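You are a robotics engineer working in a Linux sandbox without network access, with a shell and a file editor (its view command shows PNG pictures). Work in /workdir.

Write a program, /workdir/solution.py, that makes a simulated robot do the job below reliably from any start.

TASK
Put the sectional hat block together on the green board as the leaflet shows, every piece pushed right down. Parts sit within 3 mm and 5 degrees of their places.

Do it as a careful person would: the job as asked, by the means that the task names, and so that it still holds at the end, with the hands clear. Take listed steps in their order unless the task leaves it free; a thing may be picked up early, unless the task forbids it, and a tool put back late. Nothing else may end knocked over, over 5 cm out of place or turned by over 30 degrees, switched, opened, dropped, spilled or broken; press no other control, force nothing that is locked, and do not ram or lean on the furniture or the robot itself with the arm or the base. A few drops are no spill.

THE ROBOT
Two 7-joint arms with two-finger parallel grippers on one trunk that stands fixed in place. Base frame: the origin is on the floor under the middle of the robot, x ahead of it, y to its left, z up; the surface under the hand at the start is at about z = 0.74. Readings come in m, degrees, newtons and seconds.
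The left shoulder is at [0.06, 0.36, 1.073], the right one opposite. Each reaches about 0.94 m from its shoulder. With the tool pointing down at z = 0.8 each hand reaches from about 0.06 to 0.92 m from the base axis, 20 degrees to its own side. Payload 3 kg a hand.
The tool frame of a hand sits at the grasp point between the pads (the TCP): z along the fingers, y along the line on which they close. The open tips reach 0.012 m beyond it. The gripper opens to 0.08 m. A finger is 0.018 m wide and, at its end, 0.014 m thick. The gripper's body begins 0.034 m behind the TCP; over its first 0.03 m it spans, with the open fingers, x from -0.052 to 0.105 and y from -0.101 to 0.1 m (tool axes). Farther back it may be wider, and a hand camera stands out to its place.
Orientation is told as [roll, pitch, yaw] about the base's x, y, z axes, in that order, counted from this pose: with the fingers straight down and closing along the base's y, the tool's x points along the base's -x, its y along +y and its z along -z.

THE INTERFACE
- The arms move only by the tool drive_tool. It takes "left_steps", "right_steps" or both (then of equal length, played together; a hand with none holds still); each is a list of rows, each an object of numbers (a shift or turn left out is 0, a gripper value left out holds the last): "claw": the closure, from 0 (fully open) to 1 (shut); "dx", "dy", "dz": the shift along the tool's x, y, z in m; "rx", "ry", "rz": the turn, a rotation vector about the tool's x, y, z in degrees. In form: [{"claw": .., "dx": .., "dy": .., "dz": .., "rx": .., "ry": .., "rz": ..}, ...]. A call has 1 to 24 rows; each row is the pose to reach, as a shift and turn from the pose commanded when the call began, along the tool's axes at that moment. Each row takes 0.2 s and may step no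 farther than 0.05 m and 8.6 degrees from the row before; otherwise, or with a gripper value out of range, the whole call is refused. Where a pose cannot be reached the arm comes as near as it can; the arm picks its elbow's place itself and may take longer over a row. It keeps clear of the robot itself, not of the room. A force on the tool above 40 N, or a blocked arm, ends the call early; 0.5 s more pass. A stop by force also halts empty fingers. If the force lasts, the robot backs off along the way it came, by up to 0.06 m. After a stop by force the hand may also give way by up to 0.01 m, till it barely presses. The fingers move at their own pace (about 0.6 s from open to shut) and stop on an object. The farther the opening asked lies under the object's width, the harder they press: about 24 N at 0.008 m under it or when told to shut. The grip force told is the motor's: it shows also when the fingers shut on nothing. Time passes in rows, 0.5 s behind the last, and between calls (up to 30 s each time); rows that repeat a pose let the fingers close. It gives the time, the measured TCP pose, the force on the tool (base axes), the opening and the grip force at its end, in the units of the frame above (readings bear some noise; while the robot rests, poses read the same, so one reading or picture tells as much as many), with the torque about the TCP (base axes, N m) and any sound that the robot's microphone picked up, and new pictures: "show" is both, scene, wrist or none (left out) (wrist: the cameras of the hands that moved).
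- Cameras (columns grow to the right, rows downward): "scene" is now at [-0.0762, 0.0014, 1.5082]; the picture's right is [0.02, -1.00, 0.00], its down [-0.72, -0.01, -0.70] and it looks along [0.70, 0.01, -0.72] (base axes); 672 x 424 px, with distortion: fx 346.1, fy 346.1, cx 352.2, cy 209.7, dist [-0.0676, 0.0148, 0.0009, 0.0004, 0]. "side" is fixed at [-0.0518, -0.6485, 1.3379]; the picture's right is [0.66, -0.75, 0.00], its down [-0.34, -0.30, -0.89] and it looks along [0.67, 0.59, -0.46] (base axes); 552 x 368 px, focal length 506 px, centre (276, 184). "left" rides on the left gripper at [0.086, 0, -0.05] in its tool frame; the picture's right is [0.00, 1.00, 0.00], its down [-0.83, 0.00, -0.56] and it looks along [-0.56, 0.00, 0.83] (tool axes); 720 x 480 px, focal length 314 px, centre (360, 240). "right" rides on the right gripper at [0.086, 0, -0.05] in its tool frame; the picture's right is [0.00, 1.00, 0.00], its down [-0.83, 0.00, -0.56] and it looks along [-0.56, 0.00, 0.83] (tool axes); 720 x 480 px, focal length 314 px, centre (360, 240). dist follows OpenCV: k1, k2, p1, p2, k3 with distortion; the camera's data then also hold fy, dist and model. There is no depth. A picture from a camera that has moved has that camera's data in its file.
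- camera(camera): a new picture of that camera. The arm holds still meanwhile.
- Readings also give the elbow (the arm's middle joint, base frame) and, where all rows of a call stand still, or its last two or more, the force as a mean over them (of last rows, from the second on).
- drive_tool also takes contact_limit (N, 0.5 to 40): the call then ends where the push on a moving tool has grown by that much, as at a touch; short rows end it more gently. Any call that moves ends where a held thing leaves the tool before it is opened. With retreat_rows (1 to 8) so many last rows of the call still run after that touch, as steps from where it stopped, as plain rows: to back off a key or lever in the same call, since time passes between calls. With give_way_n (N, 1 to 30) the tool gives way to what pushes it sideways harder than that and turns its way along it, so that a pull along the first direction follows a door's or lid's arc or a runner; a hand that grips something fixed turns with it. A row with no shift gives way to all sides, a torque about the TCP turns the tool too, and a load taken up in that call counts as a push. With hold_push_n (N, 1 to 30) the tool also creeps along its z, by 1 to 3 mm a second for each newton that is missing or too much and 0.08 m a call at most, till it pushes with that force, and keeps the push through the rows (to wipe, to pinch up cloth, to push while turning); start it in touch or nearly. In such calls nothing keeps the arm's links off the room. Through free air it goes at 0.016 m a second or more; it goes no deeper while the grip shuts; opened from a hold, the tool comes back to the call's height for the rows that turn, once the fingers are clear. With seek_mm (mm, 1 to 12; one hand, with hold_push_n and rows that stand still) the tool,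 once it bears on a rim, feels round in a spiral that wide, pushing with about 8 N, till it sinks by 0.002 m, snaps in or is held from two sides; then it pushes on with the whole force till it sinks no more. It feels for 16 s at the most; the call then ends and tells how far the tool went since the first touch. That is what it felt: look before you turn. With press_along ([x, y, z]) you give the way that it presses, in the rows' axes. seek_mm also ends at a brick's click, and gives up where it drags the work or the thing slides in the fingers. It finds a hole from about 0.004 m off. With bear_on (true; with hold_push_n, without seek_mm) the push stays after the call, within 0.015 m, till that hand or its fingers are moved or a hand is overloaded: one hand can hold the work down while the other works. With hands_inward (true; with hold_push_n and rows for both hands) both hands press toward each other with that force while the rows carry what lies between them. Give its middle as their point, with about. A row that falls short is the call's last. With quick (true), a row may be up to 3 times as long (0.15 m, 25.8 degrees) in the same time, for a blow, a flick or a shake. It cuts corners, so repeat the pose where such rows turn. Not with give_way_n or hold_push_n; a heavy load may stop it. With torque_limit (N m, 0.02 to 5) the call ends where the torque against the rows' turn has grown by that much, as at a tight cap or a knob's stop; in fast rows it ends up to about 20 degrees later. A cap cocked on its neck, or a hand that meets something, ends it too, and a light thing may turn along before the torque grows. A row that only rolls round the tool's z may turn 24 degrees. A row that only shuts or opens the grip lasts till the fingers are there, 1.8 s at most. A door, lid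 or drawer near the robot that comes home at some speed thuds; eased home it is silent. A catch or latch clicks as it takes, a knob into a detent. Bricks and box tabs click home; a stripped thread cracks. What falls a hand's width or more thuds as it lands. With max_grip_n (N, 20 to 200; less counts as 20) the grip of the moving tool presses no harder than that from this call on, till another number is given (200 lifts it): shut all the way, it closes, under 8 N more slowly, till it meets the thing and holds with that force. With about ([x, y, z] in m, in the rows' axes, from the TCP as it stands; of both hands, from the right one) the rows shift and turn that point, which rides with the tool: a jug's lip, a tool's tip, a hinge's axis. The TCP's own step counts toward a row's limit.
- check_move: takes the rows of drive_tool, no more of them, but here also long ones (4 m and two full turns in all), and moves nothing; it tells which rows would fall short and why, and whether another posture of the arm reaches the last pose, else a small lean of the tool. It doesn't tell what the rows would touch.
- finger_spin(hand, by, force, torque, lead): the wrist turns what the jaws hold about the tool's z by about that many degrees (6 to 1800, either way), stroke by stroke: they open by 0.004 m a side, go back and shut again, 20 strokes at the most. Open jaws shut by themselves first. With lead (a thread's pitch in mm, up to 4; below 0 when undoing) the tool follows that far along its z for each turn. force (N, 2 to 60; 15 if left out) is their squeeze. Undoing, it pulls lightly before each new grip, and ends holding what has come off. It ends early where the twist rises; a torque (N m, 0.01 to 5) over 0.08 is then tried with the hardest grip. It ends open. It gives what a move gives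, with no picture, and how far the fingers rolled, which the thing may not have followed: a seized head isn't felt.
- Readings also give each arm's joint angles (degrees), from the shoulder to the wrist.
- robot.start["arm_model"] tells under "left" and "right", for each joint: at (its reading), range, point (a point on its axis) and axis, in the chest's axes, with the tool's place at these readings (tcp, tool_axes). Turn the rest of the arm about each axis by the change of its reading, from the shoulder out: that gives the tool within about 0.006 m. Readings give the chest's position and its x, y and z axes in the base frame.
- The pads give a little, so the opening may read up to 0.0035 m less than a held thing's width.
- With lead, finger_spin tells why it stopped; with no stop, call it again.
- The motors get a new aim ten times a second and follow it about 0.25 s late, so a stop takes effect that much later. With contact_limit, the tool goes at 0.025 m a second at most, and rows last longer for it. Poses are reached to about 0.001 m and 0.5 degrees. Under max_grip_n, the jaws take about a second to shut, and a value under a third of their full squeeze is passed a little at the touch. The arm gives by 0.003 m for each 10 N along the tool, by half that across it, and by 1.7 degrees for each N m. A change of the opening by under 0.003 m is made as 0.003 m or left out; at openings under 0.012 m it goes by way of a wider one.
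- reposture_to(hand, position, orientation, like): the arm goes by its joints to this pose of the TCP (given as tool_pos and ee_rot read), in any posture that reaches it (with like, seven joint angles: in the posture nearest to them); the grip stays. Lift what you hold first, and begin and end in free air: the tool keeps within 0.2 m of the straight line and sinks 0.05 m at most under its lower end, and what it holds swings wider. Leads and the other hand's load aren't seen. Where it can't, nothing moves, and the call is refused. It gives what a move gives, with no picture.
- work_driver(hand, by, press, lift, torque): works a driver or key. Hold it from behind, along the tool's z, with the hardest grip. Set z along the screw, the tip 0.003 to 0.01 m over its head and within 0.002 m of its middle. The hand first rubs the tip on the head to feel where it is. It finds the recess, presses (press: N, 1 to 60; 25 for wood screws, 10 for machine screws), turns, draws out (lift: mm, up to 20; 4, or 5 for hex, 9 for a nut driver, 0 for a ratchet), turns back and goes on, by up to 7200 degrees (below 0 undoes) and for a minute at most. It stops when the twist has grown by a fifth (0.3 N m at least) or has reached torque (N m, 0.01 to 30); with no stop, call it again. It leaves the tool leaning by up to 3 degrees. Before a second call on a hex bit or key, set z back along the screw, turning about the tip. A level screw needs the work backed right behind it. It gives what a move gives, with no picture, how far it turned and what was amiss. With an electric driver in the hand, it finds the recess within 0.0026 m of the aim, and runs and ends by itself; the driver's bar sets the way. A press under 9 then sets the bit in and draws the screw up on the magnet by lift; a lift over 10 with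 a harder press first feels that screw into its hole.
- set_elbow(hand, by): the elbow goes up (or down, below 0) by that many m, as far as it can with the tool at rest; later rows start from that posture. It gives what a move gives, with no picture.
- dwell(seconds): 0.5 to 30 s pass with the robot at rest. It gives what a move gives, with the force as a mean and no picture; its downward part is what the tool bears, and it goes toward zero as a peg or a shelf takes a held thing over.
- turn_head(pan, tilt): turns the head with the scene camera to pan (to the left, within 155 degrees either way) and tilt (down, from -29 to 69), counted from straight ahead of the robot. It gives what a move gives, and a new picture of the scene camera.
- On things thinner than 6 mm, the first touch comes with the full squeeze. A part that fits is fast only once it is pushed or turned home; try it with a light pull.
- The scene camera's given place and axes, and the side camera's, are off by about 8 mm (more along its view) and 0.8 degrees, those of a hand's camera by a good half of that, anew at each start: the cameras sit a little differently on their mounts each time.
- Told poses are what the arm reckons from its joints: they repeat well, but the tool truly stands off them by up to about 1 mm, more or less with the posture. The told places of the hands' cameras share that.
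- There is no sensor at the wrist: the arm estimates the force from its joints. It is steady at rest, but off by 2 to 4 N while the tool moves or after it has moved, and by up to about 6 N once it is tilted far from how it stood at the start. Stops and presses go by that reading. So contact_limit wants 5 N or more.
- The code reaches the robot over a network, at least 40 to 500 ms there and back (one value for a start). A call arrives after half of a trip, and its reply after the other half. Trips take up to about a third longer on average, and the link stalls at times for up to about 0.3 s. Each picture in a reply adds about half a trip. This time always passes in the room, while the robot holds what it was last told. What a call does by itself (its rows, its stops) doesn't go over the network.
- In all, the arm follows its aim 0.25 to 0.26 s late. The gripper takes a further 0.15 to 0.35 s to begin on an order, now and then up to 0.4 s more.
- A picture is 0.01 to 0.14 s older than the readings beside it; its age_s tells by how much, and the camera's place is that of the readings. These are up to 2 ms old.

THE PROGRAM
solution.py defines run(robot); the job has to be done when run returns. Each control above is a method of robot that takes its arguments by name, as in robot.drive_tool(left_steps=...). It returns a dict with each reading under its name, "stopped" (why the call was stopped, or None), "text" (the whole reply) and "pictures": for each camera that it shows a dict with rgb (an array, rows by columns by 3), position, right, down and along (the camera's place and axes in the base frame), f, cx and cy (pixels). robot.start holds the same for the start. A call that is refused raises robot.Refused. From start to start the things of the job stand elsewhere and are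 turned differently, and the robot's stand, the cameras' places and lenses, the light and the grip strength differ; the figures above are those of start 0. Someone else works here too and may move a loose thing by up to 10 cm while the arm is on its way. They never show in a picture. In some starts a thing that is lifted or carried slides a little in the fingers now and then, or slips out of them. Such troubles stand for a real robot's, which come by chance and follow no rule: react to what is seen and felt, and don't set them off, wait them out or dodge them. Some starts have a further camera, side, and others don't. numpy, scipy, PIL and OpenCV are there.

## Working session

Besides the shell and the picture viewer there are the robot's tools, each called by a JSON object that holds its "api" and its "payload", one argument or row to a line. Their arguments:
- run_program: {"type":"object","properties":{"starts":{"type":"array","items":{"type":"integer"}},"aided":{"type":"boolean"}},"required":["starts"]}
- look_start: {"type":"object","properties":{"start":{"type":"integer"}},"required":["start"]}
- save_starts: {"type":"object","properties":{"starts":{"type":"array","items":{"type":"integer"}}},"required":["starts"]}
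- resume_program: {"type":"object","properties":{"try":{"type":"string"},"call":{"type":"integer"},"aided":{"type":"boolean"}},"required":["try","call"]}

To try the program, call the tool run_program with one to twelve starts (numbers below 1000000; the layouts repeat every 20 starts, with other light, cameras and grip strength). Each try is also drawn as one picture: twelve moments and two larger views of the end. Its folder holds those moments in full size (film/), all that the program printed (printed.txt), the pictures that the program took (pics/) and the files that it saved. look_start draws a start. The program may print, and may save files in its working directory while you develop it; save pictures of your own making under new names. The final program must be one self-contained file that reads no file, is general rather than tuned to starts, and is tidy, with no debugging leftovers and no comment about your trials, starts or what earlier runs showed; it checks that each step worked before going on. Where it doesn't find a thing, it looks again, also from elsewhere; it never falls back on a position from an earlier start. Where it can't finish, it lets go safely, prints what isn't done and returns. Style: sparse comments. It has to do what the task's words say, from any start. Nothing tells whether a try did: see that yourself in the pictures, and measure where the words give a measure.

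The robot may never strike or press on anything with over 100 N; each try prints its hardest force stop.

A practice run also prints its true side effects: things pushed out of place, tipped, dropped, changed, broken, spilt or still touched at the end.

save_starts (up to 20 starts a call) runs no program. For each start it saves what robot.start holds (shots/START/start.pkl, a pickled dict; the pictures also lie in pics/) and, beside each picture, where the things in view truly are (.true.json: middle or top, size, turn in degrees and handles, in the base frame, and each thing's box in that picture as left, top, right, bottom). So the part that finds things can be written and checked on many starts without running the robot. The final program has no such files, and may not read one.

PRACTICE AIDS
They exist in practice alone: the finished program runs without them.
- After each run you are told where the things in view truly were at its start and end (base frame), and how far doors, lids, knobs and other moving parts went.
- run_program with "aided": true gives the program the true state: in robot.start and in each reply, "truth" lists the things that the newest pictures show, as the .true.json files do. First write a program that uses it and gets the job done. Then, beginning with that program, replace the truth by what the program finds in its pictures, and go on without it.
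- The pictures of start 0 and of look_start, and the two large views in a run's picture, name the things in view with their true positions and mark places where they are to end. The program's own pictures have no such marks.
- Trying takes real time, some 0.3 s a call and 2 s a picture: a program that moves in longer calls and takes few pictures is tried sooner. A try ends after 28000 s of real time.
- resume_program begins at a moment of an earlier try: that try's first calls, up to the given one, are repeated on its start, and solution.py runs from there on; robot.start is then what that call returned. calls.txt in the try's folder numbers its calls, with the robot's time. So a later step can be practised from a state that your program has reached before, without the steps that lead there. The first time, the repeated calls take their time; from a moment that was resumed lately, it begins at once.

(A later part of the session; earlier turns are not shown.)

```bash
cd /workdir && ls && wc -l src/*.py && cat build.sh
```

```text
aid.py
aid_survey.py
ba.py
build.sh
cal0.pkl
dbg.py
dev.py
exp1.py
exp2.py
exp3.py
exp4.py
exp5.py
exp6.py
exp7.py
exp8.py
explib.py
fitm.py
joints.txt
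log.txt
mont.py
pics
rect.py
runs
shots
show.py
solution.py
src
src_v1
start0
t10.py
t11.py
t12.py
t13.py
t14.py
t15.py
t2.py
t3.py
t4.py
t5.py
t6.py
t7.py
t8.py
t9.py
t_board.py
t_plan.py
tmp
  103 src/a_geom.py
  150 src/b_shapes.py
  130 src/c_view.py
  132 src/d_fit.py
   93 src/e_find.py
  189 src/f_arm.py
   88 src/g_plan.py
  322 src/h_job.py
 1207 total
#!/bin/bash
# ./build.sh extra...  -> solution.py
cat src/*.py dbg.py "$@" > solution.py && python -c "import ast;ast.parse(open('solution.py').read())"
```

```bash
cd /workdir && cat src/a_geom.py src/b_shapes.py src/c_view.py
```

```text
"""Builds the sectional hat block on its board with two arms and their hand cameras."""
from collections import namedtuple
from itertools import permutations, product

import cv2
import numpy as np
from scipy.ndimage import gaussian_filter1d
from scipy.optimize import least_squares
from scipy.spatial import ConvexHull
from scipy.spatial.transform import Rotation

TABLE_Z = 0.74
BOARD_SIZE = (0.245, 0.27, 0.018)
CROWN_AXES = (0.074, 0.088)
BRIM_AXES = (0.117, 0.131)
CROWN_HEIGHT = 0.075
BRIM_HEIGHT = 0.024
SLOT_FLOOR = 0.005
FLAT = (0.006, 0.006, 0.0004, 0.1, 0.1, 5)
FREE = (0.005, 0.005, 0.005, 5, 5, 5)
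TOOL_DOWN = np.diag([-1.0, 1.0, -1.0, 1.0])


# Rigid poses are 4 x 4 matrices; lengths are in m and angles in degrees.

def shift(x=0.0, y=0.0, z=0.0):
    pose = np.eye(4)
    pose[:3, 3] = x, y, z
    return pose


def turn(x=0.0, y=0.0, z=0.0):
    pose = np.eye(4)
    pose[:3, :3] = Rotation.from_rotvec([x, y, z], degrees=True).as_matrix()
    return pose


def twist(six):
    return shift(*six[:3]) @ turn(*six[3:])


def untwist(pose):
    return np.r_[pose[:3, 3], Rotation.from_matrix(pose[:3, :3]).as_rotvec(degrees=True)]


def inverse(pose):
    return np.linalg.inv(pose)


def stance(yaw=0.0, pitch=0.0, roll=0.0):
    """Tool orientation; a positive pitch raises the hand camera."""
    return turn(z=yaw) @ turn(y=pitch) @ turn(x=roll) @ TOOL_DOWN


def apply(pose, points):
    return np.asarray(points) @ pose[:3, :3].T + pose[:3, 3]


def flat_pose(x, y, z, yaw):
    return shift(x, y, z) @ turn(z=yaw)


def yaw_of(pose):
    return np.degrees(np.arctan2(pose[1, 0] - pose[0, 1], pose[0, 0] + pose[1, 1]))


def tilt_of(pose):
    return np.degrees(np.arccos(np.clip(pose[2, 2], -1, 1)))


def is_near(pose, other, within, degrees):
    error = untwist(inverse(pose) @ other)
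    return np.linalg.norm(error[:3]) < within and np.linalg.norm(error[3:]) < degrees


def polyline(stops, count):
    """Points along straight legs, about count of them in all, that include every stop but the first."""
    stops = np.array(stops, float)
    lengths = np.linalg.norm(np.diff(stops, axis=0), axis=1)
    step = max(lengths.sum() / (count - len(lengths)), 0.004)
    return [point for a, b, length in zip(stops, stops[1:], lengths)
            for point in np.linspace(a, b, int(length / step) + 2)[1:]]


def wrap(angle, period=360.0):
    return (angle + period / 2) % period - period / 2


def unit(vectors):
    return vectors / (np.linalg.norm(vectors, axis=-1, keepdims=True) + 1e-12)


def dots(a, b):
    return (a * b).sum(-1)


def box_corners(xs, ys, zs):
    return np.array(list(product(xs, ys, zs)), float)


def hull_planes(points):
    return np.unique(ConvexHull(points).equations.round(5), axis=0)


# A place to grip from above: its point, the direction of closing and the reach of the tips.
Pinch = namedtuple("Pinch", "x y angle width depth cost")


class Shape:
    """A kind of piece, as a stack of outlines. Its x points outward from the board's middle,
    and its origin lies under the middle of its bounding box."""

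    def __init__(self, name, rings, wood, seats, pinches, drop, entry=(0.0, 0.02), holes=(), parts=None):
        rings = np.array(rings, float)
        self.name, self.wood, self.seats, self.drop, self.entry = name, wood, seats, drop, entry
        self.radius = (rings[..., 0].max() + rings[..., 0].min()) / 2
        self.rings = rings - [self.radius, 0, 0]
        self.corners = self.rings.reshape(-1, 3)
        self.height = self.corners[:, 2].max()
        self.solids = [hull_planes(self.rings[:, part].reshape(-1, 3)) for part in parts or [slice(None)]]
        self.holes = [(x - self.radius, y) for x, y in holes]
        self.points, self.tangents, self.faces = self.sample_edges()
        middle = self.points[np.abs(self.points[:, 1]) < 0.025]
        self.core = (middle.min(0) + middle.max(0)) / 2
        self.grasps, self.widths, self.costs = map(np.array, zip(*self.list_grasps(pinches)))

    def contains(self, points, margin):
        return np.any([(points @ planes[:, :3].T + planes[:, 3] < margin).all(-1) for planes in self.solids], 0)

    def list_grasps(self, pinches):
        """Tool poses in the piece's frame, each with the width gripped and a cost."""
        for pinch, flip, pitch in product(pinches, (-90, 90), range(-36, 37, 6)):
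            tool = stance(pinch.angle + flip, pitch)
            along, across = tool[:3, 2], tool[:3, 0]
            tip = [pinch.x - self.radius, pinch.y, self.height - pinch.depth + 0.009 * abs(across[2])]
            tcp = tip - 0.012 * along + min(pinch.depth / 2, 0.01) * along * [1, 1, 0]
            yield shift(*tcp) @ tool, pinch.width, pinch.cost + (pitch / 18) ** 2

    def sample_edges(self, spacing=0.003):
        """Points along all edges, with the edge's direction and the normals of its two faces."""
        ring, ahead = self.rings, np.roll(self.rings, -1, 1)
        walls = unit(np.cross(ahead[1:] - ring[:-1], ring[1:] - ahead[:-1]))
        cap = np.tile([0.0, 0.0, 1.0], (1, ring.shape[1], 1))
        faces = np.concatenate([-cap, walls, cap])
        groups = [(ring, ahead, faces[:-1], faces[1:]), (ring[:-1], ring[1:], walls, np.roll(walls, 1, 1))]
        samples = []
        for group in groups:
            for a, b, first, second in zip(*(g.reshape(-1, 3) for g in group)):
                count = max(1, int(np.linalg.norm(b - a) / spacing))
                samples += [(a + (b - a) * (i + 0.5) / count, unit(b - a), first, second) for i in range(count)]
        for (x, y), t in product(self.holes, np.linspace(0, 2 * np.pi, 12, endpoint=False)):
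            out = np.array([np.cos(t), np.sin(t), 0])
            samples.append(([x, y, self.height] + HOLE_RADIUS * out, np.cross(out, [0, 0, 1]), [0, 0, 1], -out))
        samples = np.array(samples, float)
        return samples[:, 0], samples[:, 1], samples[:, 2:]

    def visible(self, eye):
        """Indices of the edge points that an eye (in the piece's frame) sees, and which are on the outline."""
        facing = dots((eye - self.points)[:, None], self.faces) > 0
        outline = facing[:, 0] != facing[:, 1]
        index = np.nonzero(outline | (facing.all(1) & (dots(self.faces[:, 0], self.faces[:, 1]) < 0.55)))[0]
        if len(self.solids) > 1:
            outside = self.points[index] + 0.002 * self.faces[index].sum(1)
            index = index[~hidden(eye, outside, [(planes, np.eye(4)) for planes in self.solids])]
        return index, outline[index]


def brim_rings(inner, outer, half_angle, bevel=0.0):
    def wall(axes, inset, side):
        end = half_angle - inset / np.mean(axes)
        points = arc(*np.subtract(axes, side * inset), end - bevel / np.mean(axes), 13)
        first, last = arc(*np.subtract(axes, side * (inset + bevel)), end, 2)
        return ([first, *points, last] if bevel else points)[::side]

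    levels = [(0, bevel), (bevel, 0), (BRIM_HEIGHT - bevel, 0), (BRIM_HEIGHT, bevel)][::1 if bevel else 3]
    return [[(x, y, z) for x, y in wall(outer, inset, 1) + wall(inner, inset, -1)] for z, inset in levels]


def brim_parts(count):
    """Splits a curved outline with count points on each wall into four nearly convex parts."""
    cuts = np.linspace(0, count - 1, 5).round().astype(int)
    return [np.r_[a:b + 1, 2 * count - 1 - b:2 * count - a] for a, b in zip(cuts, cuts[1:])]


def crown_rings(axes, outline, shoulder=0.014):
    """Outlines of a cut from the crown, whose top edge is rounded; outline(a, b, z) gives one."""
    levels = [(0, 0)] + [(CROWN_HEIGHT - shoulder * (1 - np.sin(t)), shoulder * (1 - np.cos(t)))
                         for t in np.linspace(0, np.pi / 2, 5)]
    return [[(x, y, z) for x, y in outline(axes[0] - inset, axes[1] - inset, z)] for z, inset in levels]


def arc(a, b, half_angle, count):
    return [(a * np.cos(t), b * np.sin(t)) for t in np.linspace(-half_angle, half_angle, count)]


def end_outline(a, b, _):
    return arc(a, b, np.arccos(0.03 / a), 17)


def side_outline(a, b, z):
    inner = 0.0185 + 0.006 * z / CROWN_HEIGHT
    return [(inner, -0.0229)] + arc(a, b, np.arcsin(0.0229 / b), 5) + [(inner, 0.0229)]


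def slip_outline(a, b, _):
    return [(x, side * b * np.sqrt(1 - (x / a) ** 2))
            for x, side in ((0.0235, -1), (0.0295, -1), (0.0295, 1), (0.0235, 1))]


def wedge_rings():
    return [[(x, -y, z), (x, y, z), (-x, y, z), (-x, -y, z)]
            for x, y, z in ((0.0182, 0.02, 0), (0.0186, 0.0228, 0.005), (0.024, 0.0228, CROWN_HEIGHT - 0.0003))]


def brim_pinches(a, b):
    return [Pinch(a * np.cos(t), b * np.sin(t), np.degrees(np.arctan2(a * np.sin(t), b * np.cos(t))),
                  0.041, depth, cost + (t * 0.08 / depth) ** 2)
            for t in np.linspace(-0.5, 0.5, 11) for depth, cost in ((0.02, 0), (0.015, 0.5), (0.011, 1.5))]


END_PINCHES = [Pinch(0.059, 0, 0, 0.058, depth, cost) for depth, cost in ((0.035, 0), (0.03, 0.3), (0.025, 1))]
SIDE_PINCHES = [Pinch(0.048, 0, 0, 0.052, depth, cost) for depth, cost in ((0.035, 0), (0.03, 0.3), (0.025, 1))]
SIDE_PINCHES += [Pinch(0.046, 0, 90, 0.0456, depth, 4) for depth in (0.025, 0.008)]
WEDGE_PINCHES = [Pinch(0, 0, 90, 0.0456, depth, 0) for depth in (0.03, 0.01)] + [Pinch(0, 0, 0, 0.047, 0.02, 3)]
SLIP_PINCHES = [Pinch(0.0265, y, 0, 0.006, 0.011, 50 * abs(y)) for y in (-0.03, -0.015, 0, 0.015, 0.03)]

HOLE_RADIUS = 0.006
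LONG_BRIM = Shape("long brim piece", brim_rings((0.076, 0.09), BRIM_AXES, 0.774, 0.0012), "light", (0, 180),
                  brim_pinches(0.0965, 0.1105), 0.013, (0.0, 0.02), [(0.0886, -0.0417), (0.0886, 0.0417)], brim_parts(15))
SHORT_BRIM = Shape("short brim piece", brim_rings((0.0903, 0.076), (0.131, 0.1167), 0.774), "dark", (-90, 90),
                   brim_pinches(0.1105, 0.0965), 0.013, (0.004, 0.0218), [(0.1013, -0.0363), (0.1013, 0.0363)], brim_parts(13))
END = Shape("crown end piece", crown_rings(CROWN_AXES[::-1], end_outline), "light", (90, -90), END_PINCHES, 0.006, (-0.01, 0.0195))
SIDE = Shape("crown side piece", crown_rings(CROWN_AXES, side_outline), "light", (0, 180), SIDE_PINCHES, 0.0095, (-0.003, 0.0195))
WEDGE = Shape("crown wedge", wedge_rings(), "dark", (0,), WEDGE_PINCHES, 0.013)
SLIP = Shape("sizing slip", crown_rings((0.088, 0.0735), slip_outline), "red", (90, -90), SLIP_PINCHES, 0.014)
LEAFLET_ORDER = (LONG_BRIM, SHORT_BRIM, END, SIDE, WEDGE, SLIP)
PEGS = [(sx * x, sy * y, height) for sx, sy in product((-1, 1), repeat=2) for x, y, height in
        ((0.0885, 0.042, 0.02), (0.0365, 0.1015, 0.02), (0.028, 0.054, 0.015), (0.048, 0, 0.015))]


class Piece:
    def __init__(self, shape, pose, seat=None):
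        self.shape, self.pose, self.seat, self.home = shape, pose, seat, pose

    def stands(self):
        return tilt_of(self.pose) < 3 and self.pose[2, 3] < TABLE_Z + SLOT_FLOOR + 0.002

    def solids(self):
        return [(planes, self.pose) for planes in self.shape.solids]


def seat_pose(board, shape, seat):
    return board @ turn(z=seat) @ shift(shape.radius)

class View:
    """One picture with its camera; pose is the told one until a mount correction is put on."""

    def __init__(self, picture, mount=None, balance=1.0):
        self.rgb = (picture["rgb"] / balance).astype(np.float32)
        u, _, vt = np.linalg.svd(np.column_stack([picture[k] for k in ("right", "down", "along")]))
        self.told = shift(*picture["position"])
        self.told[:3, :3] = u @ vt
        self.pose = self.told if mount is None else self.told @ mount
        self.focal = np.array([picture["f"], picture.get("fy", picture["f"])])
        self.centre = np.array([picture["cx"], picture["cy"]]) - 0.5
        self.radial = picture.get("dist", (0.0, 0.0))[:2]
        self.tool = None
        self.solids = []
        self.fingers = np.zeros(self.rgb.shape[:2], np.uint8)

    def project(self, points, pose=None):
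        pose = self.pose if pose is None else pose
        local = (points - pose[:3, 3]) @ pose[:3, :3]
        ray = np.clip(local[..., :2] / np.maximum(local[..., 2:], 1e-3), -3, 3)
        r2 = (ray ** 2).sum(-1, keepdims=True)
        return ray * (1 + self.radial[0] * r2 + self.radial[1] * r2 ** 2) * self.focal + self.centre

    def sample(self, image, pixels):
        pixels = pixels.astype(np.float32)
        return cv2.remap(image, pixels[..., 0], pixels[..., 1], cv2.INTER_LINEAR, borderMode=cv2.BORDER_REPLICATE)

    def contains(self, pixels, margin=4):
        return ((pixels > margin) & (pixels < np.array(self.rgb.shape[1::-1]) - 1 - margin)).all(-1)

    def profiles(self, pixels, normals, steps):
        """Colours along each normal, averaged over a short stretch of the edge."""
        along = np.stack([normals[:, 1], -normals[:, 0]], 1)[:, None]
        line = pixels[:, None] + steps[None, :, None] * normals[:, None]
        return sum(self.sample(self.rgb, line + k * along) for k in (-1.5, 0, 1.5)) / 3


# The band of redness, log((R + 15) / (G + 15)) with the table as grey, that each wood shows at these levels of R.
RED_LEVELS = (0, 30, 60, 150, 200, 255)
TINTS = {"light": ((0, 0.12, 0.12, 0.1, 0.06, 0.03), (0.1, 0.33, 0.27, 0.23, 0.19, 0.14)),
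         "dark": ((0, 0.2, 0.2, 0.15, 0.11, 0.1), (0.1, 0.58, 0.5, 0.42, 0.35, 0.2)),
         "red": ((0, 0.4, 0.48, 0.42, 0.32, 0.25), (0.1, 1.0, 1.1, 0.9, 0.8, 0.7))}


def likeness(colours, wood):
    """How well colours fit a wood, from 0 to 1; near black nothing can be told."""
    red = colours[..., 0]
    tint = np.log((red + 15) / (colours[..., 1] + 15))
    low, high = (np.interp(red, RED_LEVELS, band) for band in TINTS[wood])
    fit = np.clip(0.5 + np.minimum(tint - low, high - tint) / 0.05, 0, 1)
    return 0.3 + (fit - 0.3) * np.clip(red / 30 - 0.2, 0, 1)


def plane_grid(low, high, z, step):
    xs, ys = (np.arange(low[i], high[i], step) for i in (0, 1))
    return np.stack(np.meshgrid(xs, ys, [z], indexing="ij"), -1)[:, :, 0]


def best_peaks(response, trust, steps, reach):
    """Per row, the place and clearness (0 to 1) of the best local peak, near and trusted ones preferred."""
    left, mid, right, trust = response[:, :-2], response[:, 1:-1], response[:, 2:], trust[:, 1:-1]
    away = np.abs(steps[1:-1]) / np.reshape(reach, (-1, 1))
    merit = np.where((mid > left) & (mid >= right) & (away <= 1), trust * mid / (3 + mid) * (1 - 0.6 * away ** 2), 0)
    best = np.arange(len(mid)), merit.argmax(1)
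    a, b, c = left[best], mid[best], right[best]
    fine = np.clip((a - c) / (2 * (a - 2 * b + c) - 1e-9), -0.5, 0.5)
    return steps[best[1] + 1] + fine * (steps[1] - steps[0]), (merit[best] > 0) * trust[best] * np.clip(b - 0.3, 0, 1)


def image_normals(view, points, tangents):
    pixels = view.project(points)
    along = unit(view.project(points + 1e-3 * tangents) - pixels)
    return pixels, np.stack([-along[:, 1], along[:, 0]], 1)


def board_lines():
    """Points and directions on the white outline that is painted on the board."""
    points, tangents = [], []
    t = np.linspace(0, 2 * np.pi, 120, endpoint=False)
    for a, b in (CROWN_AXES, BRIM_AXES):
        points.append(np.c_[a * np.cos(t), b * np.sin(t)])
        tangents.append(np.c_[-a * np.sin(t), b * np.cos(t)])
    strokes = [((-0.06, y), (0.06, y), 20) for y in (-0.03, -0.023, 0.023, 0.03)]
    strokes += [((x, -0.017), (x, 0.017), 8) for x in (-0.018, 0.018)]
    for corner in np.array(list(product((-1, 1), repeat=2))) / np.sqrt(2):
        strokes.append((corner * np.add(CROWN_AXES, 0.005), corner * np.add(BRIM_AXES, -0.005), 8))
    for start, end, count in strokes:
        points.append(np.linspace(start, end, count))
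        tangents.append(np.tile(np.subtract(end, start), (count, 1)))
    return tuple(np.pad(a, ((0, 0), (0, 1))) for a in (np.vstack(points), unit(np.vstack(tangents))))


LINE_POINTS, LINE_TANGENTS = board_lines()


def search_board(view, low, high, step=0.002):
    """Coarse pose of the board in one picture, and how well its white lines match there."""
    grid = plane_grid(np.subtract(low, 0.14), np.add(high, 0.14), TABLE_Z + BOARD_SIZE[2], step)
    pixels = view.project(grid)
    grey = np.log(view.sample(view.rgb.mean(2), pixels) + 20)
    ridge = cv2.morphologyEx(grey, cv2.MORPH_TOPHAT, np.ones((7, 7), np.uint8))
    ridge = cv2.GaussianBlur(np.minimum(ridge, 0.4) * view.contains(pixels), (0, 0), 1.0)
    ridge += np.random.default_rng(0).normal(0, 0.01, ridge.shape).astype(np.float32)
    half = int(0.14 / step)
    best = (-1.0, None)
    for yaw in range(-90, 90, 4):
        stencil = np.zeros((2 * half + 1,) * 2, np.float32)
        cells = (apply(turn(z=yaw), LINE_POINTS)[:, :2] / step).round().astype(int) + half
        stencil[cells[:, 0], cells[:, 1]] = 1
        match = cv2.matchTemplate(ridge, cv2.GaussianBlur(stencil, (0, 0), 1.5), cv2.TM_CCOEFF_NORMED)
        _, score, _, (j, i) = cv2.minMaxLoc(match)
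        if score > best[0]:
            best = (score, flat_pose(*grid[i + half, j + half], yaw))
    return best


def hidden(eye, points, solids):
    """Which points have one of the convex solids (planes, pose) between them and the eye."""
    blocked = np.zeros(len(points), bool)
    for planes, pose in solids:
        back = inverse(pose)
        start, ends = apply(back, eye), apply(back, points)
        gap = planes[:, :3] @ start + planes[:, 3]
        rate = (ends - start) @ planes[:, :3].T
        cut = -gap / np.where(np.abs(rate) < 1e-9, 1e-9, rate)
        enter = np.where(rate < 0, cut, 0).max(1)
        leave = np.where(rate >= 0, cut, 1).min(1)
        blocked |= enter < leave - 0.002 / np.linalg.norm(ends - start, axis=1)
    return blocked
```

```bash
cd /workdir && cat src/d_fit.py src/e_find.py
```

```text
# Model points with the pixels and normals at which they were found, how clearly, and the search width.
Match = namedtuple("Match", "points pixels normals strength width")


def match_marks(view, pose, points, tangents, reach, solids, respond):
    """Searches across each point's line, within reach (m), for the best peak of a response."""
    eye, world = view.pose[:3, 3], apply(pose, points)
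    pixels, normals = image_normals(view, world, tangents @ pose[:3, :3].T)
    seen = np.nonzero(view.contains(pixels))[0]
    seen = seen[~hidden(eye, world[seen], [*solids, *view.solids])]
    if len(seen) < 5:
        return []
    pixels, normals = pixels[seen], normals[seen]
    width = np.clip(reach * view.focal[0] / np.linalg.norm(world[seen] - eye, axis=1), 1.5, 25)
    steps = np.arange(-width.max() - 6, width.max() + 6, 0.5)
    offset, strength = best_peaks(*respond(view.profiles(pixels, normals, steps), seen), steps, width)
    return [Match(points[seen], pixels + offset[:, None] * normals, normals, strength, width)]


def ridge_response(colours, _):
    ridge = -150 * gaussian_filter1d(np.log(colours.mean(2) + 30), 3.2, axis=1, order=2)
    return np.maximum(ridge, 0), np.ones_like(ridge)


def match_piece(view, shape, pose, reach, solids):
    eye = apply(inverse(pose), view.pose[:3, 3])
    index, outline = shape.visible(eye)
    points, tangents = shape.points[index], shape.tangents[index]
    # Directions are chosen so that the image normals point out of the piece.
    tangents = tangents * np.sign(dots(np.cross(points - eye, tangents), shape.faces[index].sum(1)) + 1e-12)[:, None]

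    def respond(colours, seen):
        slope = gaussian_filter1d(colours, 2.0, axis=1, order=1)
        tint = slope - slope.mean(2, keepdims=True)
        edge = 50 * np.sqrt(slope.mean(2) ** 2 + 2 * (tint ** 2).sum(2)) / (colours.mean((1, 2))[:, None] + 25)
        wood = likeness(colours, shape.wood)
        inside, outside = np.roll(wood, 4, axis=1), np.roll(wood, -4, axis=1)
        return edge, (0.15 + 0.85 * inside) * np.where(outline[seen, None], 1 - 0.4 * outside, 0.3 + 0.7 * outside)

    return match_marks(view, pose, points, tangents, reach, solids, respond)


def match_board(view, board, reach, seated=(), solids=()):
    """Finds the white lines and the edges of the seated pieces; all points are in the board's frame."""
    placed = [Piece(p.shape, seat_pose(board, p.shape, p.seat)) for p in seated]
    solids = [*solids, *(solid for piece in placed for solid in piece.solids())]
    widened = [(planes - [0, 0, 0, 0.003], pose) for planes, pose in solids]
    matches = match_marks(view, board, LINE_POINTS, LINE_TANGENTS, reach, widened, ridge_response)
    for piece in placed:
        matches += [match._replace(points=apply(inverse(board) @ piece.pose, match.points))
                    for match in match_piece(view, piece.shape, piece.pose, reach, solids)]
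    return matches


def pose_rows(view, pose, points, normals):
    """How far points move along their image normals per unit of twist in the pose's frame."""
    world = apply(pose, points)
    base = view.project(world)
    slope = np.stack([dots(view.project(world + 1e-5 * pose[:3, i]) - base, normals) for i in range(3)], 1) / 1e-5
    return np.c_[slope, np.cross(points, slope) * np.pi / 180]


def fit(matcher, pose, views, spread, reaches):
    """Draws a pose onto the marks found in the views; spread says how free its six components are.
    Returns the pose and the share of the marks that the pictures bear out."""
    prior, spread, support = pose, np.asarray(spread, float), 0.0
    for reach in reaches:
        found = [(view, match) for view in views for match in matcher(view, pose, reach)]
        if not found:
            return pose, 0.0
        strength, width = (np.concatenate([match[k] for _, match in found]) for k in (3, 4))
        rows = np.vstack([pose_rows(view, pose, m.points, m.normals) for view, m in found]) * spread
        for _ in range(4):
            errors = np.concatenate([dots(view.project(apply(pose, m.points)) - m.pixels, m.normals) for view, m in found])
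            weights = 30 * len(views) / len(errors) * strength / (1 + (errors / np.maximum(0.25 * width, 0.5)) ** 2)
            pull = rows.T @ (weights * errors) + untwist(inverse(prior) @ pose) / spread
            pose = pose @ twist(-spread * np.linalg.solve(rows.T @ (rows * weights[:, None]) + np.eye(6), pull))
        support = np.mean(strength * np.exp(-0.5 * errors ** 2))
    return pose, support


def fit_piece(shape, pose, views, spread, reaches, solids=(), frame=None):
    """Fits a piece; spread is meant in the given frame, else in the piece's own."""
    frame = pose if frame is None else frame
    offset = inverse(frame) @ pose

    def matcher(view, at, reach):
        return [match._replace(points=apply(offset, match.points))
                for match in match_piece(view, shape, at @ offset, reach, solids)]

    frame, support = fit(matcher, frame, views, spread, reaches)
    return frame @ offset, support


def fit_board(board, views, spread, reaches, seated=(), solids=()):
    return fit(lambda view, at, reach: match_board(view, at, reach, seated, solids), board, views, spread, reaches)


def calibrate(views, board):
    """Fits the camera's mount and the board's pose to several pictures of the empty board."""
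    found = []
    for view in views:
        _, seen = search_board(view, board[:2, 3] - 0.035, board[:2, 3] + 0.035)
        seen = seen @ turn(z=180 * round((yaw_of(board) - yaw_of(seen)) / 180))
        seen, _ = fit_board(seen, [view], [0.01, 0.01, 0.01, 1, 1, 3], (0.006, 0.004, 0.002, 0.001))
        found += [(view, match) for match in match_board(view, seen, 0.001)]
    prior = np.r_[np.zeros(6), board[:2, 3], TABLE_Z + BOARD_SIZE[2], yaw_of(board)]
    spread = np.r_[0.004, 0.004, 0.008, [0.5] * 3, 0.1, 0.1, 0.0007, 20.0]
    strength = np.concatenate([match.strength for _, match in found])

    def misfit(x):
        mount, pose = twist(x[:6]), flat_pose(*x[6:])
        return np.concatenate([dots(view.project(apply(pose, m.points), view.told @ mount) - m.pixels, m.normals)
                               for view, m in found])

    def cost(x, scale):
        error = misfit(x)
        return np.r_[0.2 * strength * error / np.sqrt(1 + np.abs(error) / scale), (x - prior) / spread]

    guess = prior
    for scale in (5.0, 0.7):
        guess = least_squares(cost, guess, args=(scale,), x_scale="jac").x
    return twist(guess[:6]), flat_pose(*guess[6:]), np.mean(strength * (np.abs(misfit(guess)) < 1.5))


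def table_tint(views, board):
    """The colour of the table in front of the board, scaled to a green of 1."""
    grid = apply(board, plane_grid((-0.25, -0.3), (-0.15, 0.3), -BOARD_SIZE[2], 0.005))
    colours = np.vstack([view.sample(view.rgb, view.project(grid))[view.contains(view.project(grid))] for view in views]) + 1
    return np.median(colours / colours[:, 1:2], 0) if len(colours) else 1.0


class Hull:
    """For each wood, the space that shows its colour from all sides."""
    CELL = 0.004

    def __init__(self, views, low, high):
        self.low = np.array([*low, TABLE_Z - self.CELL])
        axes = [np.arange(a, b, self.CELL) for a, b in zip(self.low, (*high, TABLE_Z + 0.2))]
        self.grid, seen = np.stack(np.meshgrid(*axes, indexing="ij"), -1), []
        for view in views:
            colours = cv2.GaussianBlur(view.rgb, (0, 0), 1.0)
            woods = np.stack([likeness(colours, wood) for wood in TINTS], -1)
            # A piece of another wood may be in front, so that counts for a little.
            woods = np.maximum(woods, 0.4 * woods.max(-1, keepdims=True)).astype(np.float32)
            woods[view.fingers > 0] = np.nan
            pixels = view.project(self.grid.reshape(len(self.grid), -1, 3))
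            seen.append(np.where(view.contains(pixels, 1)[..., None], view.sample(woods, pixels), np.nan))
        self.filled = np.nan_to_num(np.sort(seen, 0)[:3].mean(0)).reshape(*self.grid.shape[:3], -1)
        self.filled[:, :, 0] = 0

    def erase(self, piece):
        near = np.linalg.norm(self.grid - apply(piece.pose, piece.shape.core), axis=-1) < 0.11
        near[near] = piece.shape.contains(apply(inverse(piece.pose), self.grid[near]), 0.004)
        self.filled[near] = 0

    def score(self, shape, poses, count):
        """High where the piece's surface is in the hull and its surroundings are not."""
        some = slice(None, None, len(shape.points) // count + 1)
        points, normals = shape.points[some], unit(shape.faces[some].sum(1))
        shells = np.vstack([points - 0.002 * normals, points + 0.008 * normals])
        cells = (poses[:, :3, :3] @ shells.T + (poses[:, :3, 3] - self.low)[..., None]) / self.CELL + 0.5
        index = np.ravel_multi_index(tuple(cells.astype(int).swapaxes(0, 1)), self.grid.shape[:3], "clip")
        inside, outside = self.filled[..., list(TINTS).index(shape.wood)].ravel()[index].reshape(len(poses), 2, -1).mean(2).T
        return inside - 0.6 * outside

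    def climb(self, shape, poses, freedom, rng):
        """Improves each pose by random steps; gives the scores and poses, the best first."""
        core = shift(*shape.core)
        for size in np.geomspace(1.5, 0.25, 10):
            steps = rng.normal(size=(16, 6)) * freedom * size * [1, 1, 1, 1.5, 1.5, 1.5]
            steps = np.array([np.eye(4)] + [core @ twist(step) @ inverse(core) for step in steps])
            tries = poses[:, None] @ steps
            scores = self.score(shape, tries.reshape(-1, 4, 4), 100).reshape(len(poses), -1)
            poses = tries[np.arange(len(poses)), scores.argmax(1)]
        order = np.argsort(-scores.max(1))
        return scores.max(1)[order], poses[order]

    def places(self, shape, tumbled):
        """Spots where the piece may be, each with the clearly different poses that it may have there."""
        rng, count = np.random.default_rng(0), 40000 if tumbled else 15000
        filled = self.filled[..., list(TINTS).index(shape.wood)] > 0.6
        height = TABLE_Z + SLOT_FLOOR * (shape is SLIP) + shape.core[2]
        cores = self.grid[filled & (tumbled or np.abs(self.grid[..., 2] - height) < 0.6 * self.CELL)]
        if not len(cores):
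            return []
        cores, turns = rng.choice(cores, count), rng.normal(size=(count, 4))
        if tumbled:
            turns[::2, :2] *= 0.25
        else:
            turns[:, :2], cores[:, 2] = 0, height
        poses = np.tile(np.eye(4), (count, 1, 1))
        poses[:, :3, :3], poses[:, :3, 3] = Rotation.from_quat(turns).as_matrix(), cores
        poses = poses @ shift(*-shape.core)
        freedom = np.multiply(FREE, [1] * 6 if tumbled else [1, 1, 0, 0, 0, 1])
        order = np.argsort(-self.score(shape, poses, 50))
        cells = (cores[order, :2] / 0.04).round()
        best = np.concatenate([order[(cells == cell).all(1)][:25] for cell in np.unique(cells[:300], axis=0)])
        spots = []
        for score, pose in zip(*self.climb(shape, poses[best], freedom, rng)):
            core = apply(pose, shape.core)
            if score > 0.35 and len(spots) < 5 and all(np.linalg.norm(core - other) > 0.025 for other, _ in spots):
                twins = [pose @ shift(*shape.core) @ turn(*angles) @ shift(*-shape.core)
                         for angles in Rotation.create_group("O" if tumbled else "C4").as_rotvec(degrees=True)]
                scores, twins = self.climb(shape, np.array([pose] + twins), freedom / 2, rng)
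                kept = []
                for twin in twins[scores > scores[0] - 0.13]:
                    if len(kept) < 10 and not any(is_near(twin, other, 1, 30) for other in kept):
                        kept.append(twin)
                spots.append((core, kept))
        return [poses for _, poses in spots]


def locate(shape, hull, views, tumbled, solids):
    """The pose in which the pictures bear the piece out best, with its support."""
    best = (None, 0.0)
    for poses in hull.places(shape, tumbled):
        fits = [fit_piece(shape, pose, views, FREE if tumbled else FLAT, (0.008, 0.005, 0.003, 0.002, 0.002), solids)
                for pose in poses]
        best = max(best, *fits, key=lambda found: found[1])
        if best[1] > 0.62:
            break
    return best
```

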